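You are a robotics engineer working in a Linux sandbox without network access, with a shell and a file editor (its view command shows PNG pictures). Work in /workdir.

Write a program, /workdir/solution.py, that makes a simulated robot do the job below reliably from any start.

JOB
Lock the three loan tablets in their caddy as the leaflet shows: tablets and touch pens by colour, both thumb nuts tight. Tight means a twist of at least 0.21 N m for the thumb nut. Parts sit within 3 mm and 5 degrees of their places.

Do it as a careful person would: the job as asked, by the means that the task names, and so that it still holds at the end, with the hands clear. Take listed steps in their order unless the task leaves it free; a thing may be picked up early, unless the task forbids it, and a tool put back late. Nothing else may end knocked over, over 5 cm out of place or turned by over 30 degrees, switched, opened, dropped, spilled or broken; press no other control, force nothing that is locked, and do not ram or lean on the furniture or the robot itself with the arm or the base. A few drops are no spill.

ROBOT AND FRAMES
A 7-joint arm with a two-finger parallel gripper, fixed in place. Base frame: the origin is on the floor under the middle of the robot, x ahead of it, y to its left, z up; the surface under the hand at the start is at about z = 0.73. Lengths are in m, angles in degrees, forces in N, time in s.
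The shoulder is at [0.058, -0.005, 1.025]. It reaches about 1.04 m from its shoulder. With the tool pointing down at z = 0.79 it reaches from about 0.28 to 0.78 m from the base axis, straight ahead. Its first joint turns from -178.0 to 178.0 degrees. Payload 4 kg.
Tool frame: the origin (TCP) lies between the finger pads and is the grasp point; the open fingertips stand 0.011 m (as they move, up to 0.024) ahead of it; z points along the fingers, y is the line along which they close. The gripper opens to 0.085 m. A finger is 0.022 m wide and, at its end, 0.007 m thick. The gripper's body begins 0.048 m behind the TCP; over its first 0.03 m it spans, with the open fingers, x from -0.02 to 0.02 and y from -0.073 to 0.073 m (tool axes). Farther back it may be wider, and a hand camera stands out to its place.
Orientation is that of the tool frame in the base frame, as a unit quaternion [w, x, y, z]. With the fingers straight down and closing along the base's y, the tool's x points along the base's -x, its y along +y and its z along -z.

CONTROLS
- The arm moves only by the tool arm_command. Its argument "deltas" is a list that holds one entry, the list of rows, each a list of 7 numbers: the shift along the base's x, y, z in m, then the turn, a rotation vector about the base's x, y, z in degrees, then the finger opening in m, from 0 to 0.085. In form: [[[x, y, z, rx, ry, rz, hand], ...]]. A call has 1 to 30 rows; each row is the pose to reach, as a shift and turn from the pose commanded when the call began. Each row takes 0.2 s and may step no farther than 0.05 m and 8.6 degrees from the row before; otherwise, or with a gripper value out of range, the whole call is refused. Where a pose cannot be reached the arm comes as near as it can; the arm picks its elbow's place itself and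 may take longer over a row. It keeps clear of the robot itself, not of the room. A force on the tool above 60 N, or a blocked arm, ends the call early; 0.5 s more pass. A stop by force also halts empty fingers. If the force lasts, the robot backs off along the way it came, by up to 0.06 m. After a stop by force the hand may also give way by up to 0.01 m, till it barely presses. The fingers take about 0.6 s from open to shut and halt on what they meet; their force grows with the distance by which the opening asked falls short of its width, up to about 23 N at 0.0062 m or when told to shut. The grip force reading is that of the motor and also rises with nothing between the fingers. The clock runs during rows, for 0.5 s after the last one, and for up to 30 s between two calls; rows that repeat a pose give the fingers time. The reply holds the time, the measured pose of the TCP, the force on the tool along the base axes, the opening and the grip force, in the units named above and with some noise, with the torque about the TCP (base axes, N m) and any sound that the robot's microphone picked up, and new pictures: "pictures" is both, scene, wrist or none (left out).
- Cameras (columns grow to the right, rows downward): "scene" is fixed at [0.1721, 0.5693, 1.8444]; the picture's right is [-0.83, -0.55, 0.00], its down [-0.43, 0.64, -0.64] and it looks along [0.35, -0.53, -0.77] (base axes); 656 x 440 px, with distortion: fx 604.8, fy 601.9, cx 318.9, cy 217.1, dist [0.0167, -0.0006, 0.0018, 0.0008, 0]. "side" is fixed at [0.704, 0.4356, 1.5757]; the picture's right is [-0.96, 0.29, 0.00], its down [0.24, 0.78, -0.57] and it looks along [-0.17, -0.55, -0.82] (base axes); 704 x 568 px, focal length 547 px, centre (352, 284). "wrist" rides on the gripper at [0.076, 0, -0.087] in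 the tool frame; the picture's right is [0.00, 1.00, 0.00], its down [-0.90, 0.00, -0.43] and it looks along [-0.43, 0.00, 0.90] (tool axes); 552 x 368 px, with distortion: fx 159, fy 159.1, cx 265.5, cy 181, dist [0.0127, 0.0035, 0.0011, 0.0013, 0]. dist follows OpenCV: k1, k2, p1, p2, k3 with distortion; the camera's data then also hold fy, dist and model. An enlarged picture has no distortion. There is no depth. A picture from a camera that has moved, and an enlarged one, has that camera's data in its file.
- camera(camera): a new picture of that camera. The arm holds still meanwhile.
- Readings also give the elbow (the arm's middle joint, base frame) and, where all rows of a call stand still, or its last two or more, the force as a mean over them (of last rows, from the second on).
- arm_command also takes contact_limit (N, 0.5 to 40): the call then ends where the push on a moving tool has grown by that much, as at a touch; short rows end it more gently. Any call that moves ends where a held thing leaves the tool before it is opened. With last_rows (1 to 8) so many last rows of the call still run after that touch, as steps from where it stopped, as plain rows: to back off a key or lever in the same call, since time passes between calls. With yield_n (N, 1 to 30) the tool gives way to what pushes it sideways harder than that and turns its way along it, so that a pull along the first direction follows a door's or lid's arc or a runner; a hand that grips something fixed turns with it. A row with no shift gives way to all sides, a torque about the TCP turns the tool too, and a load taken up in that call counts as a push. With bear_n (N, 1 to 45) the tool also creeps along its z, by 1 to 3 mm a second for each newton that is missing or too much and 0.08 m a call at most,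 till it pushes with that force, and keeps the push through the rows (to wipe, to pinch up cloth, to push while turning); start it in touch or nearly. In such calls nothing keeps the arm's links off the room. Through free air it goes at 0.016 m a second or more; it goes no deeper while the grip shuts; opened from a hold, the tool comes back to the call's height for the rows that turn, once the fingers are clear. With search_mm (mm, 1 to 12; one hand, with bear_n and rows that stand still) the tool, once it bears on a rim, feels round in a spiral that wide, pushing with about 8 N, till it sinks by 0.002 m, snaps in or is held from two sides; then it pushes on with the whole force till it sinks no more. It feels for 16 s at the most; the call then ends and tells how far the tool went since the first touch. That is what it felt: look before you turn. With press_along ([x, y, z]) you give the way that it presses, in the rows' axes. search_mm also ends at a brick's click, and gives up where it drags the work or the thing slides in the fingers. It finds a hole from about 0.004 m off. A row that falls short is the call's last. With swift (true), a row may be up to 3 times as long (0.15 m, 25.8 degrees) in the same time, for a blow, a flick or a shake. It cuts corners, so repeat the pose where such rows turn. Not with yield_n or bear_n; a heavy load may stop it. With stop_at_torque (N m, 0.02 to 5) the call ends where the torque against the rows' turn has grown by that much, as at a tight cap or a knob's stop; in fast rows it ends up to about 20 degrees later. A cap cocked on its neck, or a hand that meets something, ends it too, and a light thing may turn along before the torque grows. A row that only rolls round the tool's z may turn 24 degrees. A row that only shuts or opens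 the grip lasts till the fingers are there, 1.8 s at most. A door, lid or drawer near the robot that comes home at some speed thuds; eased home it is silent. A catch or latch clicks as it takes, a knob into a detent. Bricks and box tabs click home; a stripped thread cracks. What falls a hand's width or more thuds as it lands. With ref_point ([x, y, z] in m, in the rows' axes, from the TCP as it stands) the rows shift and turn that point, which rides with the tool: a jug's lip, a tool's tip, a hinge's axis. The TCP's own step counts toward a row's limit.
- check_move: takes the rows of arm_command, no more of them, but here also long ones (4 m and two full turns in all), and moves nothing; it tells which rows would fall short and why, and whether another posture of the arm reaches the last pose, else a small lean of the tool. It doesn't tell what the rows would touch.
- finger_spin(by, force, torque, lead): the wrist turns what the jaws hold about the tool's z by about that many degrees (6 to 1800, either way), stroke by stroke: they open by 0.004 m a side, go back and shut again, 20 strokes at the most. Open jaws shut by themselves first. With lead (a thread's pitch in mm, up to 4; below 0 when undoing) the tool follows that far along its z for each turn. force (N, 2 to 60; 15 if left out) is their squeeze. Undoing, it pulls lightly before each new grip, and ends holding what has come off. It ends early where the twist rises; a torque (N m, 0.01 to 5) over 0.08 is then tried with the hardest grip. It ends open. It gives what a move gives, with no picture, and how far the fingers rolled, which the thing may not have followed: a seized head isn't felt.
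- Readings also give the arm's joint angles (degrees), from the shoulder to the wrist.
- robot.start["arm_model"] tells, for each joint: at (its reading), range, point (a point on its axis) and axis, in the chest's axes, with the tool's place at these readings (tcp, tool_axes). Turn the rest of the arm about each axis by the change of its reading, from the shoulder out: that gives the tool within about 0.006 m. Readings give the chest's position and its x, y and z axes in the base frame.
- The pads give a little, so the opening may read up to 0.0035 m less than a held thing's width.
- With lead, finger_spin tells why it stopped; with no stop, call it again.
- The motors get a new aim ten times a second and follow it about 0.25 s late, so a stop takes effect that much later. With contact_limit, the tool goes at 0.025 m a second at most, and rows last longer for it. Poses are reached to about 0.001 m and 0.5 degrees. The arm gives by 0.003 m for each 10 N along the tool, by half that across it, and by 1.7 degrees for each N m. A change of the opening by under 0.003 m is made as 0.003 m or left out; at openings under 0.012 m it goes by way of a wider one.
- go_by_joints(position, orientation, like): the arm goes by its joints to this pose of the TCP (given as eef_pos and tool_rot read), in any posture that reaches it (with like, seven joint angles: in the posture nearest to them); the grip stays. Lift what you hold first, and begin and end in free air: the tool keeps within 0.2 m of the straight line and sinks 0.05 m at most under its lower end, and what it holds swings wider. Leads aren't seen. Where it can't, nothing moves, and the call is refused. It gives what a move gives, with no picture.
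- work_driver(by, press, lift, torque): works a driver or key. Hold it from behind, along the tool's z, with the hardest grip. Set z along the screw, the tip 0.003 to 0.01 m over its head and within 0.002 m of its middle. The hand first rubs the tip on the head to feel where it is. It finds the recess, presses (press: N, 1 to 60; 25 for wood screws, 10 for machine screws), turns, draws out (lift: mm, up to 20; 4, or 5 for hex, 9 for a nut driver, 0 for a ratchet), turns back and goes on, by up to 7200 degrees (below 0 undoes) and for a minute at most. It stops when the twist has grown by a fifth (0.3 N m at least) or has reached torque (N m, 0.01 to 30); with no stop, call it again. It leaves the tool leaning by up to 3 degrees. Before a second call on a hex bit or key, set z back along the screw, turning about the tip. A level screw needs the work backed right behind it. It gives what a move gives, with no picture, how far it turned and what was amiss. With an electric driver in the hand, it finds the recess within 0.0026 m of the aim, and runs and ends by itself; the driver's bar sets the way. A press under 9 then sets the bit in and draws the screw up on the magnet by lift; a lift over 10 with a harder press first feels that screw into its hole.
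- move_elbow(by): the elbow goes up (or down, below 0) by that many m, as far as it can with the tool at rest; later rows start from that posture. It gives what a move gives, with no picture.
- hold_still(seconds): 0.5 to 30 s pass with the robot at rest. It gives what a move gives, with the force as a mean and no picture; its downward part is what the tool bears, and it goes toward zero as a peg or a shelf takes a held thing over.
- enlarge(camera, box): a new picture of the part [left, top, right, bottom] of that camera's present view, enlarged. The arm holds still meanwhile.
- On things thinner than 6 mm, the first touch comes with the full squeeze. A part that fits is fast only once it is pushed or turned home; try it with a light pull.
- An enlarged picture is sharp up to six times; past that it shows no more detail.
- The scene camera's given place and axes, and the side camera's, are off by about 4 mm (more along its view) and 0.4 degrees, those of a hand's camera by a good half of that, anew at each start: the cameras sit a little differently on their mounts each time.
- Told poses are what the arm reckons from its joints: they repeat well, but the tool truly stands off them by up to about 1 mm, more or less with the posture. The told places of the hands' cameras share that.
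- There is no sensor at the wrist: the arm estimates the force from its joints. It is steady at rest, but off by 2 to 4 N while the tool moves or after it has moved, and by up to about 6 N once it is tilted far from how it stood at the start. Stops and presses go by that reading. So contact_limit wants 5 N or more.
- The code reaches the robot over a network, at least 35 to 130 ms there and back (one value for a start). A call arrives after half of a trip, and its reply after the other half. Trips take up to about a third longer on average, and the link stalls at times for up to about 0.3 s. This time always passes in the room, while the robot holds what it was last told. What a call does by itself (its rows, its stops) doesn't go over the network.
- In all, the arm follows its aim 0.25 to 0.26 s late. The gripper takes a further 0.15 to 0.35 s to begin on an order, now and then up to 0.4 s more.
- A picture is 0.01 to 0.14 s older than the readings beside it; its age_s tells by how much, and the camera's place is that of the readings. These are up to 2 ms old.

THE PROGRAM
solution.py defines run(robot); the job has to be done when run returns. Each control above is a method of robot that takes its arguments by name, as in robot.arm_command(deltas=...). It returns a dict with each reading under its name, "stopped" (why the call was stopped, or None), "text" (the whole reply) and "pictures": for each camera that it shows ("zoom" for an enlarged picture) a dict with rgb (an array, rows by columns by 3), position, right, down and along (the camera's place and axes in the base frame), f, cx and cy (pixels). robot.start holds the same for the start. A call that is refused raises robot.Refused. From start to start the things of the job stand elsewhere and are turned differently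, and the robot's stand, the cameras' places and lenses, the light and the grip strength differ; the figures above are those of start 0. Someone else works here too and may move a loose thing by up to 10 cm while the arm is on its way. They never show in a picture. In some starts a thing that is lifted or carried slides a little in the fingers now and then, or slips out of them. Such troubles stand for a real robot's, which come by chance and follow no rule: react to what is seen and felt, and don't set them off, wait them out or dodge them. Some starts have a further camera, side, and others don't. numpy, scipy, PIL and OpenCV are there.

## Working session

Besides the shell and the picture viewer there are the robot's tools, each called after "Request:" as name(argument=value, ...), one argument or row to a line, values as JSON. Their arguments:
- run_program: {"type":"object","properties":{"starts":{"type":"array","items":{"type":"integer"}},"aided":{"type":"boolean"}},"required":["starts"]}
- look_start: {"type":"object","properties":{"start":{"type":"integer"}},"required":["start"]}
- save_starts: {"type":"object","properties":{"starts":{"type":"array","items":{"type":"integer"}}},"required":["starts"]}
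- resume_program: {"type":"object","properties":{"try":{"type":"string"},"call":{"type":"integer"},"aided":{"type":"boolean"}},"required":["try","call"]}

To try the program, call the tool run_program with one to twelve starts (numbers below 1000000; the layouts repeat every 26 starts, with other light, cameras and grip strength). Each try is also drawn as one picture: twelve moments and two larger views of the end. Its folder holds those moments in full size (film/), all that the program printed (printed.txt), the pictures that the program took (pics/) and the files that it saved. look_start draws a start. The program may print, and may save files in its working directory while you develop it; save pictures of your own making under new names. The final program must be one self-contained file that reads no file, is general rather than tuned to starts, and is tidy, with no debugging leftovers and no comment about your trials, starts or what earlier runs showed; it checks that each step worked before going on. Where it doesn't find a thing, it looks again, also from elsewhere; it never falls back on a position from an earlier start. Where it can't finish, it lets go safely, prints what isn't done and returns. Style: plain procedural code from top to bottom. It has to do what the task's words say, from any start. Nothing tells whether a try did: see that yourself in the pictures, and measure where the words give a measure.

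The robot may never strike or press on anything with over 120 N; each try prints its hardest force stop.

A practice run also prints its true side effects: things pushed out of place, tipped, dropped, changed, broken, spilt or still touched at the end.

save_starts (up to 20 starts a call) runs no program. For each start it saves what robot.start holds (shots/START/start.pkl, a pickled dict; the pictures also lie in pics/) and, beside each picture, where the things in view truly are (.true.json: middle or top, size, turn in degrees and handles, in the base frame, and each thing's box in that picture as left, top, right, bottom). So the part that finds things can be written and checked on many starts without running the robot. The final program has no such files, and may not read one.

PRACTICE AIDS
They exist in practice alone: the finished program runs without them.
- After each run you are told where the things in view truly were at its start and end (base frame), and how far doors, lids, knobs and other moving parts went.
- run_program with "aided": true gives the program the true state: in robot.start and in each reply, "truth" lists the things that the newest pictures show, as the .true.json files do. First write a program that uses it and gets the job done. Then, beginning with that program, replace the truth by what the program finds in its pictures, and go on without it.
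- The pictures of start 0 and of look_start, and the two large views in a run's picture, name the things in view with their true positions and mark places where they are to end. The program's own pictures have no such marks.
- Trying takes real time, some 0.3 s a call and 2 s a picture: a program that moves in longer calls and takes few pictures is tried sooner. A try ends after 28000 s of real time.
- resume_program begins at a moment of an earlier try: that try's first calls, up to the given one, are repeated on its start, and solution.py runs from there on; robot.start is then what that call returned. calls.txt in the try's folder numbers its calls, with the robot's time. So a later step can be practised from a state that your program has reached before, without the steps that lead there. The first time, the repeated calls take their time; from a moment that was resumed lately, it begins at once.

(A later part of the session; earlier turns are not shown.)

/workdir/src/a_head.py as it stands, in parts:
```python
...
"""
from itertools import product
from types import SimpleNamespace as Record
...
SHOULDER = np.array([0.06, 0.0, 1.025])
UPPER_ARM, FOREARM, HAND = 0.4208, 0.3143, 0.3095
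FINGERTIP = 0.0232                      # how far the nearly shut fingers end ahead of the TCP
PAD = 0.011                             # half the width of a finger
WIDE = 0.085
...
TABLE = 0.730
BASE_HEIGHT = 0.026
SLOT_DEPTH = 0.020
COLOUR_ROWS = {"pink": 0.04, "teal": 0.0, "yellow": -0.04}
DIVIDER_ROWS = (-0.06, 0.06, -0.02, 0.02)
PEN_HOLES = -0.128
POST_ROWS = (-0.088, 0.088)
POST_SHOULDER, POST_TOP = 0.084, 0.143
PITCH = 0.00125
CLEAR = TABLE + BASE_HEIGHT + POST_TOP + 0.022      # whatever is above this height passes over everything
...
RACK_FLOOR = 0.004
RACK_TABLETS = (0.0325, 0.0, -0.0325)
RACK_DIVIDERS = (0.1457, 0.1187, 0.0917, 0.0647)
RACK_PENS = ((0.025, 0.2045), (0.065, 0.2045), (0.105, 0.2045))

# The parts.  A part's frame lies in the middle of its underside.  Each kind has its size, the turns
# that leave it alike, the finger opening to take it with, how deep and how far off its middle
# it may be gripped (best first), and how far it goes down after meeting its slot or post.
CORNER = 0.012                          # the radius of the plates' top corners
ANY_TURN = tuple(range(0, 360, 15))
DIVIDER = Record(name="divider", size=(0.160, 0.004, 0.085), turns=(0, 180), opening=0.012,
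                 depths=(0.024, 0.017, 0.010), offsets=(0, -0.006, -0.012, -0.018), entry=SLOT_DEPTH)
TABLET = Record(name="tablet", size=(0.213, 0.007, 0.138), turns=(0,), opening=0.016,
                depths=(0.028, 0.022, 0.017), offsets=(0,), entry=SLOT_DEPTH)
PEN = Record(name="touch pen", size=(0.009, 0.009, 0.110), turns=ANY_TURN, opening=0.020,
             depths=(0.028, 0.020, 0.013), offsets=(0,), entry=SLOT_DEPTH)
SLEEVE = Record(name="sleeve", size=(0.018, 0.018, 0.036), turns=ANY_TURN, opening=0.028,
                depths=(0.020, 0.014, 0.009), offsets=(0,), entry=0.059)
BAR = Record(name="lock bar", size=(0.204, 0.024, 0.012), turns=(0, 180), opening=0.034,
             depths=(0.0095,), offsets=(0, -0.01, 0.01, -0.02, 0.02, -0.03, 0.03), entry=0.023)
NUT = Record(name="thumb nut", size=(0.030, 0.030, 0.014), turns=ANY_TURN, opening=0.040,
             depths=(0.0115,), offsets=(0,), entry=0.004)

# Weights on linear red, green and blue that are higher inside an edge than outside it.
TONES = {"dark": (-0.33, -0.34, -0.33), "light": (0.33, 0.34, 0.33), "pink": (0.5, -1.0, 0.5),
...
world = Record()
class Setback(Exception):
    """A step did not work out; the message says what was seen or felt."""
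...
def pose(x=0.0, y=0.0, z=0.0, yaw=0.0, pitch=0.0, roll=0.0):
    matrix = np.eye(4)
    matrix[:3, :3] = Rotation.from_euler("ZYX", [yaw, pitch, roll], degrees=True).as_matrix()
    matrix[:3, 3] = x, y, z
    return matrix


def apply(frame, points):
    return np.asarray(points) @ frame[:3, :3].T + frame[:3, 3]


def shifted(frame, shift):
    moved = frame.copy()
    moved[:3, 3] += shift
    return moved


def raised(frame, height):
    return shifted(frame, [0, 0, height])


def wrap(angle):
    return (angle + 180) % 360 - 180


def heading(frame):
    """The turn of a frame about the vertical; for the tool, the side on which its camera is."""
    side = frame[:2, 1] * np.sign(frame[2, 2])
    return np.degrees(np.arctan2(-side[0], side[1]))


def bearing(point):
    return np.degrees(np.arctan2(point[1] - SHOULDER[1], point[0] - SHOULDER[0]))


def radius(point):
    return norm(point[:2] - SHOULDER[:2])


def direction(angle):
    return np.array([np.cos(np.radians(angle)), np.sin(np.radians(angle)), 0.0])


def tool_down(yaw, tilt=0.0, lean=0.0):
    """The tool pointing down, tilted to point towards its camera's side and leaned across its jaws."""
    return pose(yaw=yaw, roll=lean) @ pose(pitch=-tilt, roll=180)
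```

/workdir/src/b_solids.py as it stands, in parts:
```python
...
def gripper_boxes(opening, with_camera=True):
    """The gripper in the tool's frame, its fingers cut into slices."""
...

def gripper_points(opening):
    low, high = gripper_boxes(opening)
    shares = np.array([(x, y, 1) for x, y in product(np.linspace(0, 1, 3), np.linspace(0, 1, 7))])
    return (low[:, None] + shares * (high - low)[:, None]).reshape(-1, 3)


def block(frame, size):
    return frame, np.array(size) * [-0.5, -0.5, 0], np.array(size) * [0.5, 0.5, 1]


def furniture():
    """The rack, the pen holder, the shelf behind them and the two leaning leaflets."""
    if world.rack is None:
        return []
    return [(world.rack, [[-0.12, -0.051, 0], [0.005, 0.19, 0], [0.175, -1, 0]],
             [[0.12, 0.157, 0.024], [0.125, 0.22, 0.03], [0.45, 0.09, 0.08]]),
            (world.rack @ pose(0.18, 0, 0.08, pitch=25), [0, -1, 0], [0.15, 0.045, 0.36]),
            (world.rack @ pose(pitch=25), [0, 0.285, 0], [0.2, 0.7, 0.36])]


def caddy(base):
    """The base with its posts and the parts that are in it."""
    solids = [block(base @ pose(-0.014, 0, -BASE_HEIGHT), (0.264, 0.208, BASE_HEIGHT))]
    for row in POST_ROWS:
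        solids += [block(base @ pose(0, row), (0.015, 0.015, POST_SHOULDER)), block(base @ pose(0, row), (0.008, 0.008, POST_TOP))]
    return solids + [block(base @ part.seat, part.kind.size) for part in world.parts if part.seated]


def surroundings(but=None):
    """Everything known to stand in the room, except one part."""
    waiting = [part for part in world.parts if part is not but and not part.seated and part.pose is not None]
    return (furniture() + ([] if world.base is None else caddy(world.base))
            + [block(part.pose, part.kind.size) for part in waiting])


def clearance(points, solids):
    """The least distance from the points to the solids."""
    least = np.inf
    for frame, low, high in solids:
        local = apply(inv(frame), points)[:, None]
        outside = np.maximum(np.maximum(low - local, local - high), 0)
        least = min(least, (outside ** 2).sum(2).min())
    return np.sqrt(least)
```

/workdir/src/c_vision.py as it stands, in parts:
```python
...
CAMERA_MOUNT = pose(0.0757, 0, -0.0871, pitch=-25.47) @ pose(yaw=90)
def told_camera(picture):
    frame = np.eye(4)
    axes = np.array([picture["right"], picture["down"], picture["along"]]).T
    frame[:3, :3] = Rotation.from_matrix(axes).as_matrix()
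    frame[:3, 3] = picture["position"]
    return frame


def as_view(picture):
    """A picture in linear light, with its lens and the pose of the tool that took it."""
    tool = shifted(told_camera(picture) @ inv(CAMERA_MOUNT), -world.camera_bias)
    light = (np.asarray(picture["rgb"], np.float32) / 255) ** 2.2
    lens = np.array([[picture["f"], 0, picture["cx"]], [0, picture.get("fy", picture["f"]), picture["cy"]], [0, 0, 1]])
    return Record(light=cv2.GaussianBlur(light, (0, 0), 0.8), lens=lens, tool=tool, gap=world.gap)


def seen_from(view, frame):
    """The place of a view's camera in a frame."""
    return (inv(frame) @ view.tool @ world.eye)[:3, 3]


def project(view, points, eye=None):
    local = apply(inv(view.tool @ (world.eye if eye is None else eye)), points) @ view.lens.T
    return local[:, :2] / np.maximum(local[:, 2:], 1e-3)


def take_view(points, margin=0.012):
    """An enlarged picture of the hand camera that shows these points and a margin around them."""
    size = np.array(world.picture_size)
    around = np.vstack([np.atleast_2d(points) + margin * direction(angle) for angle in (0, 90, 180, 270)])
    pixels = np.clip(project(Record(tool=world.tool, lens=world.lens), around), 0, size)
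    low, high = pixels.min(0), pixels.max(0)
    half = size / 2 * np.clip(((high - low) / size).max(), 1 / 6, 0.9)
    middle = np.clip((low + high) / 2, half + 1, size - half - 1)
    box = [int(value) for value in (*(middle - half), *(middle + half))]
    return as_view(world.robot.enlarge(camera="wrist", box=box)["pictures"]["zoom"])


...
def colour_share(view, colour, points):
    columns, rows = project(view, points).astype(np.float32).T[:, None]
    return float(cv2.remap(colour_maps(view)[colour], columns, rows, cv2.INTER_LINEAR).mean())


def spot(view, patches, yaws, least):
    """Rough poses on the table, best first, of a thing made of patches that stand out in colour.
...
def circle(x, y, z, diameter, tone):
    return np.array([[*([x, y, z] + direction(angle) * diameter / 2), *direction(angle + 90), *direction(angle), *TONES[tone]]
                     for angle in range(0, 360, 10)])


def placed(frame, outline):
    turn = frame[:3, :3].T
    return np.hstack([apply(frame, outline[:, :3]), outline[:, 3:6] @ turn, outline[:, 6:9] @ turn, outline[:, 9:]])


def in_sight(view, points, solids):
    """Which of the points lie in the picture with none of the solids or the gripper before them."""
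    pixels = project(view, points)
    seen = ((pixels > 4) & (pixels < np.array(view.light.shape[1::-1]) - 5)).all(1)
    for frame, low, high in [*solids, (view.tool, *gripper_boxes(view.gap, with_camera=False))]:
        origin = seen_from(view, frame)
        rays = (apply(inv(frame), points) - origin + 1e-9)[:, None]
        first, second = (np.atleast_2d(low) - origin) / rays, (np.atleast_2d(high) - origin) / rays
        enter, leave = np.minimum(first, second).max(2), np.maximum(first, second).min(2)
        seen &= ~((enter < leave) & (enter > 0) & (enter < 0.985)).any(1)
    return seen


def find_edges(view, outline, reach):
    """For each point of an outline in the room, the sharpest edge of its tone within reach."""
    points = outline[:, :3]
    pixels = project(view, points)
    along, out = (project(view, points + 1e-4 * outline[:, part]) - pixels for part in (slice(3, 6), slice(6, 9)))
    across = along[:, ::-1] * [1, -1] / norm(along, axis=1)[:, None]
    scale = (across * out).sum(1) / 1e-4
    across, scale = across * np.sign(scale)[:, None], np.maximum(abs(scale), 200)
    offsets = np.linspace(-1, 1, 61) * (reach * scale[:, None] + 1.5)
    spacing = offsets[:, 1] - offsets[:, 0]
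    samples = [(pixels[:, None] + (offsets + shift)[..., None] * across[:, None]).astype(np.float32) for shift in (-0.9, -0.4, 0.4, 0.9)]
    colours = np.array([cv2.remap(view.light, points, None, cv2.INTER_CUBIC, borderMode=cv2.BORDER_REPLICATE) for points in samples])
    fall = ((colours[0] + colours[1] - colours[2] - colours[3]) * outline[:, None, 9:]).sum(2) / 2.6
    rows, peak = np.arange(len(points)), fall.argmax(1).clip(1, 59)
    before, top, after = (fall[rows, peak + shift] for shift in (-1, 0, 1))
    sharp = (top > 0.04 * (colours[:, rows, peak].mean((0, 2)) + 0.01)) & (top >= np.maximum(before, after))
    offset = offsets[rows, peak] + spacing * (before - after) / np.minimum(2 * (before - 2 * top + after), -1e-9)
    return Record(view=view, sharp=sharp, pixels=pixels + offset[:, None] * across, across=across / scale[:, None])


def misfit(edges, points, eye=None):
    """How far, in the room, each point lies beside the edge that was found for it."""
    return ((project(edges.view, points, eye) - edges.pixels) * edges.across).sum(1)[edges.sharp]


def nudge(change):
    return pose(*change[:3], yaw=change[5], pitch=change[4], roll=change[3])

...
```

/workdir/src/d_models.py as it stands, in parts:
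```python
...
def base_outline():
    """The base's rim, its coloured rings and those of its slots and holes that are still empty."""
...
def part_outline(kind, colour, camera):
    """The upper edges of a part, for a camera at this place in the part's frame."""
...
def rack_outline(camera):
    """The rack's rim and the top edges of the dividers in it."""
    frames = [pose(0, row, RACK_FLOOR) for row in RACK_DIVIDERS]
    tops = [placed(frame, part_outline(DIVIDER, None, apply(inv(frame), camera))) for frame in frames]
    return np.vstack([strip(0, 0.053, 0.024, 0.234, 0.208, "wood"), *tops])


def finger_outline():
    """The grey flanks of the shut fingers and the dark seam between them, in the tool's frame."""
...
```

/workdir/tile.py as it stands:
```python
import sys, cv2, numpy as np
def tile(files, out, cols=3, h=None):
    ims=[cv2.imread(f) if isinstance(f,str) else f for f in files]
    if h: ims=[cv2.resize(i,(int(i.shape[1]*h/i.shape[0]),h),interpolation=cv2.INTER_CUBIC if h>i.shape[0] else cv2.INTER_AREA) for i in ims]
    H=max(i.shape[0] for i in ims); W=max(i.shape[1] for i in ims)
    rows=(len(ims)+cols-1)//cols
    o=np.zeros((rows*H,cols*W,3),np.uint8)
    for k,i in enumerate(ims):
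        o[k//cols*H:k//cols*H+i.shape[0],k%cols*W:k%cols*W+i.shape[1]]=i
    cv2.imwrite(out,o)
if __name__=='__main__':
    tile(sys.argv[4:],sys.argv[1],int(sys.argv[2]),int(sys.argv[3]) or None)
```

```bash
cd /workdir && python3 - <<'E'
s=open('src/c_vision.py').read()
a=s.index("def in_sight(")
s=s[:a]+'''def in_sight(view, points, solids):
    """Which of the points lie in the picture with none of the solids before them."""
    pixels = project(view, points)
    seen = ((pixels > 4) & (pixels < np.array(view.light.shape[1::-1]) - 5)).all(1)
    for frame, low, high in solids:
        origin = seen_from(view, frame)
        rays = (apply(inv(frame), points) - origin + 1e-9)[:, None]
        first, second = (np.atleast_2d(low) - origin) / rays, (np.atleast_2d(high) - origin) / rays
        enter, leave = np.minimum(first, second).max(2), np.maximum(first, second).min(2)
        seen &= ~((enter < leave) & (enter > 0) & (enter < 0.985)).any(1)
    return seen


def find_edges(view, outline, frame, reach):
    """For the points of an outline, the sharpest edge of their tone within reach, where there is one."""
    points, along, out = np.hsplit(placed(frame, outline)[:, :9], 3)
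    pixels = project(view, points)
    along, out = (project(view, points + 1e-4 * way) - pixels for way in (along, out))
    across = along[:, ::-1] * [1, -1] / norm(along, axis=1)[:, None]
    scale = (across * out).sum(1) / 1e-4
    across, scale = across * np.sign(scale)[:, None], np.maximum(abs(scale), 200)
    offsets = np.linspace(-1, 1, 61) * (reach * scale[:, None] + 1.5)
    colours = np.array([cv2.remap(view.light, (pixels[:, None] + (offsets + shift)[..., None] * across[:, None]).astype(np.float32),
                                  None, cv2.INTER_CUBIC, borderMode=cv2.BORDER_REPLICATE) for shift in (-0.9, -0.4, 0.4, 0.9)])
    fall = ((colours[0] + colours[1] - colours[2] - colours[3]) * outline[:, None, 9:]).sum(2) / 2.6
    rows, peak = np.arange(len(points)), fall.argmax(1).clip(1, 59)
    before, top, after = (fall[rows, peak + shift] for shift in (-1, 0, 1))
    sharp = (top > 0.03 * (colours[:, rows, peak].mean((0, 2)) + 0.01)) & (top >= np.maximum(before, after))
    between = (before - after) / np.minimum(2 * (before - 2 * top + after), -1e-9)
    offset = offsets[rows, peak] + between * (offsets[:, 1] - offsets[:, 0])
    return Record(view=view, points=outline[sharp, :3], pixels=(pixels + offset[:, None] * across)[sharp],
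                  across=(across / scale[:, None])[sharp])


def misfit(edges, frame, eye=None):
    """How far, in the room, each point lies beside the edge that was found for it."""
    return ((project(edges.view, apply(frame, edges.points), eye) - edges.pixels) * edges.across).sum(1)


def nudge(change):
    return pose(*change[:3], yaw=change[5], pitch=change[4], roll=change[3])


def solve(misfits, spread, reach):
    """The change of parameters, each likely within its spread, that brings most misfits to nought."""
    spread = np.array(spread, float)
    free = np.flatnonzero(spread)

    def change(values):
        return np.bincount(free, values, len(spread)) * spread

    def residuals(values):
        errors = misfits(change(values)) / (reach / 4)
        return np.concatenate([np.sign(errors) * np.sqrt(np.log1p(errors ** 2)), values])

    return change(least_squares(residuals, np.zeros(len(free)), max_nfev=15).x)


def fit(view, outline, frame, spread, solids=(), reach=0.004):
    """Moves a pose until its outline lies on the picture's edges, and tells the share that does.

    The spread tells how far the pose may be off along and about its own axes."""
    for scope in (reach, max(reach / 2, 0.002), 0.0015, 0.0008):
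        visible = outline[in_sight(view, apply(frame, outline[:, :3]), solids)]
        if len(visible) < max(10, 0.12 * len(outline)):
            return Record(pose=frame, share=0.0, edges=None)
        edges = find_edges(view, visible, frame, scope)
        frame = frame @ nudge(solve(lambda change: misfit(edges, frame @ nudge(change)), spread, scope))
    return Record(pose=frame, share=(abs(misfit(edges, frame)) < 0.0005).sum() / len(visible), edges=edges)


def best_fit(fits):
    return max(fits, key=lambda found: found.share, default=Record(pose=None, share=0.0))


'''
s=s.replace("lens=lens, tool=tool, gap=world.gap)","lens=lens, tool=tool)")
s=s.replace('''def take_view(points''','''def enlarged_view(box):
    return as_view(world.robot.enlarge(camera="wrist", box=[int(value) for value in box])["pictures"]["zoom"])


def take_view(points''')
s=s.replace('''    box = [int(value) for value in (*(middle - half), *(middle + half))]
    return as_view(world.robot.enlarge(camera="wrist", box=box)["pictures"]["zoom"])''','''    return enlarged_view((*(middle - half), *(middle + half)))''')
open('src/c_vision.py','w').write(s)

s=open('src/b_solids.py').read()
s=s.replace('''def furniture():''','''def corners(frame, size):
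    return apply(frame, np.array(list(product((-0.5, 0.5), (-0.5, 0.5), (0, 1)))) * size)


def furniture():''')
s=s.replace('''def clearance(points, solids):
    """The least distance from the points to the solids."""
    least = np.inf
    for frame, low, high in solids:
        local = apply(inv(frame), points)[:, None]
        outside = np.maximum(np.maximum(low - local, local - high), 0)
        least = min(least, (outside ** 2).sum(2).min())
    return np.sqrt(least)
''','''def blockers(view, but=None):
    """Everything that may hide something from the hand camera."""
    held = [] if world.held is None else [block(view.tool @ inv(world.hold), world.held.kind.size)]
    return [*surroundings(but), *held, (view.tool, *gripper_boxes(world.gap, with_camera=False))]


def clearance(points, solids):
    """The least distance from the points to the solids."""
    least = np.inf
    for frame, low, high in solids:
        local = ((points - frame[:3, 3]) @ frame[:3, :3])[:, None]
        outside = np.maximum(np.maximum(low - local, local - high), 0)
        least = min(least, (outside ** 2).sum(2).min())
    return np.sqrt(least)

''')
s=s.replace("[[-0.12, -0.051, 0]","[[-0.117, -0.051, 0]").replace("[[0.12, 0.157, 0.024]","[[0.117, 0.157, 0.024]")
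s=s.replace("def gripper_points(opening):","@lru_cache\ndef gripper_points(opening):")
s=s.replace('''    waiting = [part for part in world.parts if part is not but and not part.seated and part.pose is not None]
    return (furniture() + ([] if world.base is None else caddy(world.base))
            + [block(part.pose, part.kind.size) for part in waiting])''','''    known = [part for part in world.parts if part is not but and part is not world.held and place_of(part) is not None]
    return furniture() + ([] if world.base is None else caddy(world.base)) + [block(place_of(part), part.kind.size) for part in known]''')
s=s.replace('''    """The base with its posts and the parts that are in it."""''','''    """The base with its posts."""''')
s=s.replace('''    return solids + [block(base @ part.seat, part.kind.size) for part in world.parts if part.seated]
''','''    return solids


def place_of(part):
    return world.base @ part.seat if part.seated else part.pose
''')
open('src/b_solids.py','w').write(s)

s=open('src/a_head.py').read()
s=s.replace("from itertools import product","from functools import lru_cache\nfrom itertools import product")
a=s.index("# The parts.  A part"); b=s.index("# Weights on linear")
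s=s[:a]+'''# The parts.  A part's frame lies in the middle of its underside.  Each kind has its size, the turns
# at which it can be gripped, the finger opening to take it with, how deep and how far off its middle
# it may be gripped (best first), and how far it goes down after meeting its slot or post.
CORNER = 0.012                          # the radius of the plates' top corners
ANY_TURN = tuple(range(0, 360, 15))
DIVIDER = Record(name="divider", size=(0.160, 0.004, 0.085), turns=(0, 180), opening=0.013,
                 depths=(0.026, 0.018, 0.013, 0.009), offsets=(0, -0.006, -0.012, -0.018), entry=SLOT_DEPTH)
TABLET = Record(name="tablet", size=(0.213, 0.007, 0.138), turns=(0, 180), opening=0.016,
                depths=(0.030, 0.024, 0.018), offsets=(0,), entry=SLOT_DEPTH)
PEN = Record(name="touch pen", size=(0.009, 0.009, 0.110), turns=ANY_TURN, opening=0.020,
             depths=(0.028, 0.020, 0.013), offsets=(0, -0.004), entry=SLOT_DEPTH)
SLEEVE = Record(name="sleeve", size=(0.018, 0.018, 0.036), turns=ANY_TURN, opening=0.028,
                depths=(0.022, 0.015, 0.010), offsets=(0, -0.004, -0.008), entry=0.059)
BAR = Record(name="lock bar", size=(0.204, 0.024, 0.012), turns=(0, 180), opening=0.034,
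             depths=(0.0095,), offsets=(0, -0.01, 0.01, -0.02, 0.02, -0.03, 0.03), entry=0.023)
NUT = Record(name="thumb nut", size=(0.030, 0.030, 0.014), turns=ANY_TURN, opening=0.040,
             depths=(0.0115,), offsets=(0,), entry=0.011)

'''+s[b:]
open('src/a_head.py','w').write(s)
E
cat > src/e_motion.py <<'E'
# ------------------------------------------------------------------------------------------ moving

def posture(tool):
    """The joint angles for a pose of the tool with the elbow on top, or None if it is out of easy reach."""
    wrist = apply(tool, (0, 0, -HAND))
    span = norm(wrist - SHOULDER)
    if not 0.26 < span < 0.722:
        return None
    rise = np.arcsin((wrist[2] - SHOULDER[2]) / span) + np.arccos((UPPER_ARM ** 2 + span ** 2 - FOREARM ** 2) / (2 * UPPER_ARM * span))
    shoulder = 90 - np.degrees(rise)
    elbow = np.degrees(np.arccos((span ** 2 - UPPER_ARM ** 2 - FOREARM ** 2) / (2 * UPPER_ARM * FOREARM)))
    hand = pose(yaw=bearing(wrist), pitch=shoulder + elbow).T @ tool
    swivel, bend, roll = np.degrees([np.arctan2(-hand[1, 2], hand[0, 2]), np.arccos(hand[2, 2]), np.arctan2(hand[2, 1], hand[2, 0])])
    if abs(swivel) > 85 or not 12 < bend < 110 or abs(roll) > 170:
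        return None
    return [bearing(wrist), shoulder, 0.0, elbow, swivel, bend, roll]


def body():
    """Points of the gripper and of what it holds, in the tool's frame."""
    if world.held is None:
        return gripper_points(world.opening)
    return np.vstack([gripper_points(world.held.kind.opening), corners(inv(world.hold), world.held.kind.size)])


def lifted(tool):
    """The pose raised until the gripper and what it holds pass over everything."""
    return raised(tool, max(0, CLEAR - apply(tool, body())[:, 2].min()))


def room(tool):
    """How far, up to 0.02, the gripper keeps from the furniture in a pose; below nought if out of reach."""
    return -1.0 if posture(tool) is None else min(0.02, clearance(apply(tool, body()), furniture()))


def note(reply):
    """Keeps the readings of a reply."""
    world.tool = pose(*reply["eef_pos"])
    world.tool[:3, :3] = Rotation.from_quat(np.roll(reply["tool_rot"], -1)).as_matrix()
    world.gap, world.joints = reply["finger_gap"], reply["joint angles"]
    return reply


def turn_between(start, end):
    return Rotation.from_matrix(end[:3, :3] @ start[:3, :3].T).as_rotvec(degrees=True)


def blend(start, end, share):
    frame = shifted(start, share * (end - start)[:3, 3])
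    frame[:3, :3] = Rotation.from_rotvec(share * turn_between(start, end), degrees=True).as_matrix() @ start[:3, :3]
    return frame


def send(poses, **options):
    """One call of the arm through these poses; tells why it was stopped, if it was."""
    rows = [[*(frame - world.aim)[:3, 3], *turn_between(world.aim, frame), world.opening] for frame in poses]
    reply = note(world.robot.arm_command(deltas=[np.array(rows).tolist()], **options))
    world.aim = world.tool if reply["stopped"] or "bear_n" in options else blend(poses[-1], world.tool, 0.5)
    return reply["stopped"]


def glide(path, step, **options):
    """Takes the tool along a path, given as a function from 0 to 1, starting and ending softly."""
    samples = [path(share) for share in np.linspace(0, 1, 13)]
    rows = 1.6 * 12 * max(max(norm((end - start)[:3, 3]) / step, norm(turn_between(start, end)) / 7.5)
                          for start, end in zip(samples, samples[1:]))
    calls = int(rows / 28) + 1
    shares = (1 - np.cos(np.linspace(0, np.pi, int(rows / calls) + 3)[1:])) / 2
    for call in range(calls):
        stopped = send([path((call + share) / calls) for share in (*shares, 1)], **options)
        if stopped:
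            return stopped
    return None


def arc(start, end, inward=0.0):
    """The path between two poses round the robot, with the wrist turning the way that it can."""
    ends = [np.array([bearing(frame[:3, 3]), radius(frame[:3, 3]), frame[2, 3], wrap(heading(frame) - bearing(frame[:3, 3]))])
            for frame in (start, end)]
    attitudes = [pose(yaw=-heading(frame)) @ shifted(frame, -frame[:3, 3]) for frame in (start, end)]

    def path(share):
        angle, distance, height, turn = ends[0] + share * (ends[1] - ends[0])
        place = SHOULDER + (distance - inward * np.sin(np.pi * share)) * direction(angle)
        return pose(*place[:2], height, angle + turn) @ blend(*attitudes, share)

    return path


def move(target, step=0.03, inward=0.0, **options):
    """Moves through free air."""
    stopped = glide(arc(world.aim, target, inward), step, **options)
    if stopped:
        raise Setback(f"the arm was stopped on its way ({stopped})")
    if norm((world.tool - target)[:3, 3]) > 0.005 or norm(turn_between(world.tool, target)) > 3:
        raise Setback("the arm fell short of its pose")


def travel(target):
    """Goes up, across above everything and down to a pose."""
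    start, end = lifted(world.aim), lifted(target)
    if start[2, 3] > world.aim[2, 3] + 0.002:
        move(start)
    inward = max((0, 0.04, 0.08, -0.04, 0.14),
                 key=lambda bulge: min(room(arc(start, end, bulge)(share)) for share in np.linspace(0.1, 0.9, 9)))
    move(end, inward=inward)
    if end[2, 3] > target[2, 3] + 0.0005:
        move(target, 0.02)


def set_fingers(opening):
    world.opening = opening
    return send([world.aim] * 3)


def high_pose(angle, distance=0.42, tilt=25):
    return pose(*(SHOULDER + distance * direction(angle))[:2], 1.17) @ tool_down(angle, tilt)


def straighten_arm():
    """Brings the empty hand high up, with the elbow on top and the wrist in the middle of its range."""
    move(raised(world.aim, np.clip(1.1 - world.aim[2, 3], 0, CLEAR + 0.06 - apply(world.aim, body())[:, 2].min()).clip(0)))
    target = high_pose(bearing(world.tool[:3, 3]), tilt=10)
    orientation = np.roll(Rotation.from_matrix(target[:3, :3]).as_quat(), 1)
    note(world.robot.go_by_joints(position=target[:3, 3].tolist(), orientation=orientation.tolist(), like=posture(target)))
    world.aim = world.tool


def look_at(point, yaw=None, tilt=10, height=1.06):
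    """Takes the camera as nearly over a point as the arm can."""
    angle = bearing(point)
    turn = 0 if yaw is None else wrap(2 * (yaw - angle)) / 2
    if world.held is None:
        world.opening, tilts = WIDE, (tilt, -10, 0, 20, 30, 40)
    else:
        tilts = (np.degrees(np.arcsin(world.hold[2, 0])),)
    choices = product((0, 0.03, 0.06, 0.1, 0.15, 0.2, -0.04, -0.08, -0.14), tilts, (1, 0.5, 0))
    for back, slope, share in sorted(choices, key=lambda choice: 900 * abs(choice[0]) + abs(choice[1] - tilt) - choice[2] * abs(turn)):
        camera = pose(*(point - back * direction(angle))[:2], height)
        tool = lifted(camera @ tool_down(angle + share * turn, slope) @ pose(*-CAMERA_MOUNT[:3, 3]))
        if room(tool) >= 0.02:
            return travel(tool)
    raise Setback("the camera cannot be brought over the place")


E
cat > src/f_find.py <<'E'
# ----------------------------------------------------------------------------------- finding things

def survey(near):
    """Views over the table from high up, beginning on the side of a point."""
    stations = [(angle, 0.42, 25, (127, 30, 403, 214)) for angle in (0, -40, 40, -75, 75)]
    stations += [(angle, 0.33, 5, (127, 30, 403, 214)) for angle in (0, -50, 50)]
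    stations += [(angle, 0.6, 30, (127, 50, 403, 234)) for angle in (-15, 15, -45, 45, -70, 70)]
    for angle, distance, tilt, box in sorted(stations, key=lambda station: abs(station[0] - bearing(near)) + 700 * abs(station[1] - 0.42)):
        if world.held is None:
            world.opening = WIDE
        tool = lifted(high_pose(angle, distance, tilt))
        if room(tool) >= 0.02:
            travel(tool)
            world.views.append(enlarged_view(box))
            yield world.views[-1]


def base_view(base):
    return take_view(corners(base @ pose(-0.014), (0.264, 0.208, 0)))


def fit_base(view, base, reach, spread=(0.005, 0.005, 0.0005, 0, 0, 2)):
    known, world.base = world.base, base
    found = fit(view, base_outline(), base, spread, blockers(view), reach)
    world.base = known
    return found


def spot_base(view):
    """The best fit of the base among the places where its three rings show in a row."""
    rings = np.vstack([circle(PEN_HOLES, row, 0, 0.024, colour) for colour, row in COLOUR_ROWS.items()])
    rough = [fit(view, rings, raised(frame, BASE_HEIGHT) @ pose(), (0.01, 0.01, 0, 0, 0, 5), reach=0.006).pose
             for frame in spot(view, BASE_PATCHES, range(0, 360, 5), 0.3)[:3]]
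    return best_fit(fit_base(view, frame @ pose(PEN_HOLES, yaw=yaw) @ pose(-PEN_HOLES), 0.005, (0.005, 0.005, 0.003, 0, 0, 2))
                    for frame in rough for yaw in (0, -2, 2))


def track_base(reach=0.004):
    """Takes the base's pose from a new picture; tells whether it was still about where it was thought."""
    found = fit_base(base_view(world.base), world.base, reach)
    if found.share > 0.5:
        world.base = found.pose
        world.base[2, 3] = world.table + BASE_HEIGHT
    return found.share > 0.5


def find_base():
    near, world.base = np.array([0.5, -0.1, TABLE]) if world.base is None else world.base[:3, 3], None
    for view in survey(near):
        found = spot_base(view)
        if found.share > 0.35:
            world.base = found.pose
            look_at(world.base[:3, 3], heading(world.base))
            if track_base(0.006):
                return
            world.base = None
    raise Setback("the caddy's base was not found")


def fit_fingers():
    set_fingers(0.0)
    view = take_view(apply(world.tool, finger_outline()[:, :3]))
    spread = (0.003, 0.003, 0.003, 0.5, 0.5, 0.5)
    return best_fit(fit(view, finger_outline(), view.tool @ pose(x, y), spread, reach=0.003)
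                    for x, y in product((0, -0.004, 0.004), (0, -0.003, 0.003)))


def calibrate():
    """Finds how the hand camera truly sits, from pictures of the base from all sides and of the fingers."""
    sights = []
    for turn, tilt in ((0, 10), (70, 5), (0, 35), (-70, 5)):
        middle = apply(world.base, (-0.014, 0, 0))
        look_at(middle, bearing(middle) + turn, tilt)
        view = base_view(world.base)
        sights.append(best_fit(fit_base(view, world.base @ pose(x, y), 0.005, (0.005, 0.005, 0.005, 0.5, 0.5, 1))
                               for x, y in ((0, 0), (0.004, 0), (-0.004, 0), (0, 0.004), (0, -0.004))))
        if sights[-1].share < 0.6:
            raise Setback("the base is no longer where it was")
    fingers = fit_fingers()
    if fingers.share < 0.7:
        raise Setback("the fingers were not made out")
    base = pose(*world.base[:2, 3], TABLE + BASE_HEIGHT, heading(world.base))

    def eye(change):
        return CAMERA_MOUNT @ nudge(change[6:12]) @ np.diag([1, 1, 1 + change[12], 1])

    def misfits(change):
        slack = change[13:].reshape(-1, 6)      # the arm stands a little off each told pose
        return np.concatenate([2 * misfit(fingers.edges, fingers.edges.view.tool, eye(change))]
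                              + [misfit(sight.edges, base @ nudge(change), nudge(off) @ eye(change)) / 3
                                 for sight, off in zip(sights, slack)])

    spread = [0.01, 0.01, 0.0008, 0, 0, 2, 0.0022, 0.0022, 0.004, 0.25, 0.25, 0.25, 0.007]
    change = solve(misfits, spread + len(sights) * [0.0004, 0.0004, 0.0004, 0.08, 0.08, 0.08], 0.02 / 25)
    world.eye, world.base = eye(change), base @ nudge(change)
    world.table = world.base[2, 3] - BASE_HEIGHT


def fit_part(view, kind, colour, frame, solids, reach=0.004):
    spread = (0.004, 0.004, 0, 0, 0, 0 if kind.turns is ANY_TURN else 2)
    for scope in (reach, 0.002):
        found = fit(view, part_outline(kind, colour, seen_from(view, frame)), frame, spread, solids, scope)
        frame = found.pose
    return found


def top_of(kind, frame):
    return corners(frame, kind.size)[1::2]


def colour_at(view, points):
    shares = {colour: colour_share(view, colour, points) for colour in COLOUR_ROWS}
    return max(shares, key=shares.get) if max(shares.values()) > 0.5 else None


def spot_rack(view):
    """The best fit of the rack among the places where three coloured tablets stand side by side."""
    frames = [frame @ pose(yaw=yaw) @ pose(x) for frame in spot(view, RACK_PATCHES, range(0, 180, 4), 0.25)[:3]
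              for yaw in (0, 180) for x in (0, -0.012, 0.012, -0.024, 0.024)]
    return best_fit(fit(view, rack_outline(seen_from(view, frame)), frame, (0.01, 0.01, 0, 0, 0, 3), reach=0.008)
                    for frame in frames if radius(apply(frame, (0.1, 0, 0))) > radius(frame[:3, 3]))


def stock_rack(view):
    """Tells the dividers, tablets and pens in the rack apart; false if some are not there."""
    for part, row in zip(parts_of(DIVIDER), RACK_DIVIDERS):
        part.pose = world.rack @ pose(0, row, RACK_FLOOR)
    places = [(TABLET, (0, row)) for row in RACK_TABLETS] + [(PEN, place) for place in RACK_PENS]
    for kind, place in places:
        frame = world.rack @ pose(*place, RACK_FLOOR)
        length, width, height = kind.size
        colour = colour_at(view, apply(frame, [(x * length, 0, height - 0.002) for x in (-0.2, 0, 0.2)]))
        if kind is TABLET and colour_at(view, apply(frame, [(x, width / 2, height - 0.02) for x in (-0.04, 0, 0.04)])) != colour:
            frame = frame @ pose(yaw=180)       # the screen is on a tablet's -y side
        for part in parts_of(kind):
            if part.colour == colour:
                part.pose = frame
    return all(part.pose is not None for part in parts_of(TABLET) + parts_of(PEN))


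def find_rack():
    for view in chain(world.views[::-1], survey(np.array([0.5, 0.1, TABLE]))):
        found = spot_rack(view)
        if found.share > 0.25:
            look_at(apply(found.pose, (0, 0.1, 0)), heading(found.pose), height=1.1)
            view = take_view(corners(found.pose @ pose(0, 0.08), (0.24, 0.27, 0.138)))
            found = best_fit(fit(view, rack_outline(seen_from(view, frame)), frame, (0.01, 0.01, 0, 0, 0, 3), reach=0.006)
                             for frame in (found.pose @ pose(x, y) for x, y in product(np.linspace(-0.03, 0.03, 7), (0, -0.008, 0.008))))
            if found.share > 0.55:
                world.rack = found.pose
                if stock_rack(view):
                    return
                world.rack = None
    raise Setback("the rack with the tablets was not found")


def spot_loose(view, part):
    """Fits of a loose part wherever its colour and size show, best first, leaving out the known things."""
    kind = part.kind
    taken = surroundings(part)
    fits = []
    for frame in spot(view, LOOSE_PATCHES[kind.name], range(0, 180, 4) if kind is BAR else (0,), 0.3)[:30]:
        if clearance(apply(frame, [(0, 0, kind.size[2] / 2)]), taken) > 0.004 and radius(frame[:3, 3]) < 0.95:
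            fits.append(fit_part(view, kind, None, frame, [], 0.008 if kind is BAR else 0.005))
    return sorted(fits, key=lambda found: -found.share)


def inspect(part, frame):
    """Looks down on the place where a part is thought to be; its pose, or None if it is not there."""
    look_at(frame[:3, 3], None if part.kind.turns is ANY_TURN else heading(frame))
    view = take_view(top_of(part.kind, frame), 0.02)
    found = fit_part(view, part.kind, part.colour, frame, blockers(view, part))
    if found.share < 0.65 and part.kind.name in LOOSE_PATCHES and not part.seated:
        found = best_fit(spot_loose(view, part))
    return found.pose if found.share >= 0.65 else None


def locate(part):
    """Makes sure where a part stands, searching the table for it if need be."""
    last, part.pose = part.pose, None
    if last is not None:
        part.pose = inspect(part, last)
    if part.pose is None and part.kind.name in LOOSE_PATCHES:
        tried = []
        for view in chain(world.views[::-1] if last is None else [], survey((world.rack if last is None else last)[:3, 3])):
            for found in spot_loose(view, part)[:3]:
                if found.share > 0.5 and all(norm(found.pose[:3, 3] - place) > 0.015 for place in tried):
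                    tried.append(found.pose[:3, 3])
                    part.pose = inspect(part, found.pose)
                    if part.pose is not None:
                        return
    if part.pose is None:
        part.pose = last
        raise Setback("it was not found")


E
cat > src/g_steps.py <<'E'
# ---------------------------------------------------------------------------------- choosing a grip

def grip_pose(kind, tilt, depth, offset, lean=0):
    """The tool in a part's frame, its pads reaching down the part's sides by depth."""
    sine = np.sin(np.radians(tilt))
    anchor = -0.012 * sine          # the point of the fingertip's edge that is over the offset
    height = kind.size[2] - depth + PAD * abs(sine) + anchor * sine
    return pose(offset, 0, height) @ tool_down(0, tilt, lean) @ pose(-anchor, 0, -FINGERTIP)


def ease(kind, frame, hold, solids):
    """Rates a grip on a part in a pose: the room round the fingers in mm, less a little for a turned wrist."""
    tool = frame @ hold
    joints = posture(tool)
    if joints is None or posture(raised(tool, CLEAR - frame[2, 3])) is None:
        return -np.inf
    return 1000 * min(clearance(apply(tool, gripper_points(kind.opening)), solids), 0.004) - (joints[6] / 170) ** 2


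def near(solids, frame):
    return [solid for solid in solids if clearance(raised(frame, 0.05)[None, :3, 3], [solid]) < 0.22]


def ease_in_caddy(part, turn, hold, solids):
    sweep = (0, -30, -60) if part.kind is NUT else (0,)
    return min(ease(part.kind, world.base @ part.seat @ pose(yaw=turn + more), hold, solids) for more in sweep)


def choose_grip(part):
    """The grip that has most room both where the part stands and in the caddy."""
    kind = part.kind
    at_start, at_seat = (near(surroundings(part), frame) for frame in (part.pose, world.base @ part.seat))
    leans = (0, -8, 8, -14, 14, -20, 20) if kind is DIVIDER else (0,)

    def cost(choice):
        tilt, depth, offset, lean = choice
        return 0.015 * abs(tilt) + 50 * (kind.depths[0] - depth) + 35 * abs(offset) + 0.04 * abs(lean)

    best = Record(rating=-np.inf, ease=-np.inf)
    for choice in sorted(product((0, 8, -8, 16, -16, 24, 32, 40), kind.depths, kind.offsets, leans), key=cost):
        if best.rating > 4 - cost(choice):
            break
        taking, hold = grip_pose(kind, *choice), grip_pose(kind, *choice[:3])
        starts = {turn: ease(kind, part.pose @ pose(yaw=turn), taking, at_start) for turn in kind.turns}
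        if max(starts.values()) - cost(choice) <= best.rating:
            continue
        seats = {turn: ease_in_caddy(part, turn, hold, at_seat) for turn in kind.turns}
        if kind is TABLET:
            start = seat = max(kind.turns, key=lambda turn: min(starts[turn], seats[turn]))
        else:
            start, seat = max(starts, key=starts.get), max(seats, key=seats.get)
        least = min(starts[start], seats[seat])
        if least - cost(choice) > best.rating:
            best = Record(rating=least - cost(choice), ease=least, choice=choice, start=start, seat=seat, taking=taking, hold=hold)
    if best.ease < 0.1:
        raise Setback("there is no room or reach to grip it")
    return best


# ------------------------------------------------------------------------------ taking and fitting

def holding(kind):
    return abs(world.gap - kind.size[1]) < 0.003


def take(part, grip):
    """Grips a part after a last look between the fingers, and lifts it clear."""
    kind = part.kind
    rise = grip.choice[1] + 0.014
    world.opening = kind.opening
    travel(raised(part.pose @ pose(yaw=grip.start) @ grip.taking, rise))
    view = take_view(top_of(kind, part.pose))
    found = fit_part(view, kind, part.colour, part.pose, blockers(view, part), 0.003)
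    if found.share < 0.55:
        raise Setback("it is no longer where it was")
    part.pose = found.pose
    frame = part.pose @ pose(yaw=grip.start)
    move(raised(frame @ grip.taking, rise - 0.008), 0.005)
    move(frame @ grip.taking, 0.004, contact_limit=8)
    missed = (inv(frame) @ world.tool - grip.taking)[:3, 3]
    set_fingers(0.0)
    if not holding(kind):
        raise Setback(f"the fingers shut to {world.gap:.4f}")
    world.held, world.hold = part, shifted(grip.hold, missed * [1, 0, 1])
    move(raised(frame @ world.hold, 0.035), 0.005)
    move(lifted(world.aim), 0.02)


def let_go():
    """Opens the fingers a little and draws them straight up."""
    kind, world.held = world.held.kind, None
    set_fingers(kind.opening)
    move(raised(world.aim, kind.depths[0] + 0.01), 0.01)
    move(lifted(world.aim))


def lower(target, step):
    """Lowers the tool until it meets something; how far above the target it then is."""
    glide(arc(world.aim, target), step, contact_limit=8)
    return world.tool[2, 3] - target[2, 3]


def insert(part, grip):
    """Brings the held part over its place and lowers it in, feeling for the way if it lands on the rim."""
    kind = part.kind

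    def seat():
        return world.base @ part.seat @ pose(yaw=grip.seat) @ world.hold

    travel(raised(seat(), kind.entry + 0.012))
    if not track_base():
        raise Setback("the base is no longer where it was")
    move(raised(seat(), kind.entry + 0.004), 0.004)
    bottom = raised(seat(), 0.007 if kind is NUT else 0)
    left = lower(raised(seat(), max(kind.entry - 0.007, bottom[2, 3] - seat()[2, 3])), 0.0012)
    if left < 0.0015:
        left = lower(bottom, 0.003)
    for _ in range(2):
        if world.tool[2, 3] - bottom[2, 3] < 0.002:
            return
        send([world.aim] * 4, bear_n=8, search_mm=3, press_along=[0, 0, -1])
        lower(shifted(world.aim, [0, 0, bottom[2, 3] - world.aim[2, 3]]), 0.002)
    if world.tool[2, 3] - bottom[2, 3] > 0.002:
        raise Setback("it does not go in")


def twist(axis):
    """The mean twist that the tool feels about an upright axis."""
    reply = note(world.robot.hold_still(seconds=0.6))
    return reply["ft_torque"][2] + np.cross(world.tool[:3, 3] - axis, reply["ft_force"])[2]


def screw_down(part, grip):
    """Turns the held nut down its post stroke by stroke, until it is tight."""
    solids = near(surroundings(part), world.base @ part.seat)
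    angles = [grip.seat]
    for way in (-5, 5):
        angle = grip.seat + way
        while abs(angle - grip.seat) <= 80 and ease(NUT, world.base @ part.seat @ pose(yaw=angle), world.hold, solids) > 1:
            angles.append(angle)
            angle += way
    axis = world.aim @ inv(world.hold) @ pose(yaw=-grip.seat)
    axis = pose(*axis[:2, 3], (world.base @ part.seat)[2, 3], heading(axis))
    turned, angle = 0, grip.seat

    def turn(end, descent, step=0.03):
        start = angle
        heights = [max(0, 0.007 - PITCH * count / 360) for count in (turned, turned + descent)]
        return glide(lambda share: axis @ pose(z=np.interp(share, (0, 1), heights), yaw=start + share * (end - start)) @ world.hold, step)

    while turned < 2700:
        turn(min(angles), angle - min(angles))
        turned, angle = turned + angle - min(angles), min(angles)
        pressed = twist(axis[:3, 3])
        gap = world.gap
        set_fingers(NUT.opening)
        print("   stroke", turned, round(pressed, 3), round(twist(axis[:3, 3]), 3), gap)
        turn(max(angles), 0)
        angle = max(angles)
        set_fingers(0.0)


def install(part):
    locate(part)
    grip = choose_grip(part)
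    take(part, grip)
    insert(part, grip)
    if part.kind is NUT:
        screw_down(part, grip)
    let_go()
    part.seated = True
    found = inspect(part, world.base @ part.seat)
    track_base()
    if found is None or norm((inv(world.base @ part.seat) @ found)[:2, 3]) > 0.003:
        raise Setback("it does not sit in its place")


E
cat > src/h_run.py <<'E'
# ------------------------------------------------------------------------------------------ the job

def parts_of(kind):
    return [part for part in world.parts if part.kind is kind]


def list_parts():
    """The parts in the leaflet's order, each with its seat in the caddy's frame."""
    bar_height = POST_SHOULDER + SLEEVE.size[2]
    seats = [(DIVIDER, None, pose(0, row, -SLOT_DEPTH)) for row in DIVIDER_ROWS]
    seats += [(TABLET, colour, pose(0, row, -SLOT_DEPTH)) for colour, row in COLOUR_ROWS.items()]
    seats += [(PEN, colour, pose(PEN_HOLES, row, -SLOT_DEPTH)) for colour, row in COLOUR_ROWS.items()]
    seats += [(SLEEVE, None, pose(0, row, POST_SHOULDER)) for row in POST_ROWS]
    seats += [(BAR, None, pose(z=bar_height, yaw=90))]
    seats += [(NUT, None, pose(0, row, bar_height + BAR.size[2])) for row in POST_ROWS]
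    return [Record(kind=kind, colour=colour, seat=seat, pose=None, seated=False) for kind, colour, seat in seats]


def begin(robot):
    picture = robot.camera(camera="wrist")["pictures"]["wrist"]
    note(robot.start)
    world.robot, world.aim, world.opening = robot, world.tool, WIDE
    world.camera_bias = (told_camera(picture) @ inv(CAMERA_MOUNT) - world.tool)[:3, 3]
    world.lens, world.picture_size = lens_of(picture), np.shape(picture["rgb"])[1::-1]
    world.eye, world.table, world.views = CAMERA_MOUNT, TABLE, []
    world.rack = world.base = world.held = world.hold = None
    world.parts = list_parts()


def run(robot):
    begin(robot)
    try:
        straighten_arm()
        find_base()
        calibrate()
        find_rack()
        for part in parts_of(SLEEVE) + parts_of(BAR) + parts_of(NUT):
            locate(part)
        for part in world.parts:
            install(part)
    except Setback as setback:
        print("Not done:", setback)
E
python3 - <<'E'
s=open('/workdir/src/a_head.py').read()
s=s.replace("from itertools import product","from itertools import chain, product")
open('/workdir/src/a_head.py','w').write(s)
s=open('/workdir/src/c_vision.py').read()
s=s.replace('''def as_view(picture):''','''def lens_of(picture):
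    return np.array([[picture["f"], 0, picture["cx"]], [0, picture.get("fy", picture["f"]), picture["cy"]], [0, 0, 1]])


def as_view(picture):''')
s=s.replace('''    lens = np.array([[picture["f"], 0, picture["cx"]], [0, picture.get("fy", picture["f"]), picture["cy"]], [0, 0, 1]])
    return Record(light=cv2.GaussianBlur(light, (0, 0), 0.8), lens=lens,''','''    return Record(light=cv2.GaussianBlur(light, (0, 0), 0.8), lens=lens_of(picture),''')
open('/workdir/src/c_vision.py','w').write(s)
E
cat > off.py <<'E'
import pickle,glob,sys,time
exec(''.join(open(f).read() for f in sorted(glob.glob('/workdir/src/[a-z]_*.py'))))
from tile import tile
np.set_printoptions(precision=2,suppress=True,linewidth=200)
def dif(a,b):
    d=inv(b)@a; return np.r_[d[:3,3]*1000,np.degrees(np.arctan2(d[1,0],d[0,0]))]
def truth_frames(T):
    g=lambda n:[t for t in T if t['name']==n]
    b=g('caddy base')[0]; tb=pose(*b['centre'][:2],.756,b['yaw']+90)@pose(.014)
    tabs=g('loan tablet'); tr=pose(*np.mean([t['centre'] for t in tabs],0)[:2],.73,(tabs[0]['yaw']+180)%180-90)
    return g,tb,tr
def reset():
    world.eye=CAMERA_MOUNT.copy(); world.table=TABLE; world.rack=world.base=world.held=world.hold=None; world.parts=list_parts(); world.gap=world.opening=WIDE
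def load(d):
    L=pickle.load(open(d+'/log.pkl','rb')); T=L[0]['truth']; reset()
    w=L[0]['pics']['wrist']; world.camera_bias=(told_camera(w)@inv(CAMERA_MOUNT))[:3,3]-L[0]['r']['eef_pos']
    V={}
    for l in L[1:]:
        v=as_view(l['pic']); v.rgb=l['pic']['rgb']; V.setdefault(l['tag'],[]).append(v)
    return (V,*truth_frames(T))
def draw(v,outline,frame,solids=(),k=2,col=(0,255,0),im=None):
    if im is None: im=cv2.resize(v.rgb[:,:,::-1],None,fx=k,fy=k,interpolation=cv2.INTER_CUBIC)
    P=apply(frame,outline[:,:3]); s=in_sight(v,P,solids)
    for q,o in zip(project(v,P),s):
        if abs(q).max()<3000: cv2.circle(im,(int((k*q[0]+(k-1)/2)*8),int((k*q[1]+(k-1)/2)*8)),7,col if o else (0,0,255),-1,cv2.LINE_AA,3)
    return im
E
cat lay.py | head -30; ls shots/0 shots/0/pics
```

```text
import json,pickle,glob,os,numpy as np
for i in range(26):
    if not os.path.exists(f'shots/{i}'): continue
    s=pickle.load(open(f'shots/{i}/start.pkl','rb'))
    T={}
    for f in glob.glob(f'shots/{i}/pics/*.true.json'):
        for t in json.load(open(f))['things']:
            T[(t['name'],tuple(t['centre']))]=t
    print(i,s['eef_pos'],s['tool_rot'],list(s['pictures']),'chest',s['chest position'],np.round(s['pictures']['scene']['position'],2),s['pictures']['scene']['rgb'].shape,round(s['pictures']['scene']['f']),s['pictures']['wrist']['rgb'].shape,round(s['pictures']['wrist']['f']))
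    for n in ['caddy base','loan tablet','divider','touch pen','lock bar','spacer sleeve','thumb nut']:
        print('   ',n,[(*t['centre'],t['yaw']) for k,t in T.items() if k[0]==n],[t['size'] for k,t in T.items() if k[0]==n][:1])
shots/0:
pics
start.pkl

shots/0/pics:
000_scene.json
000_scene.png
000_scene.true.json
000_side.json
000_side.png
000_side.true.json
000_wrist.json
000_wrist.png
000_wrist.true.json
```

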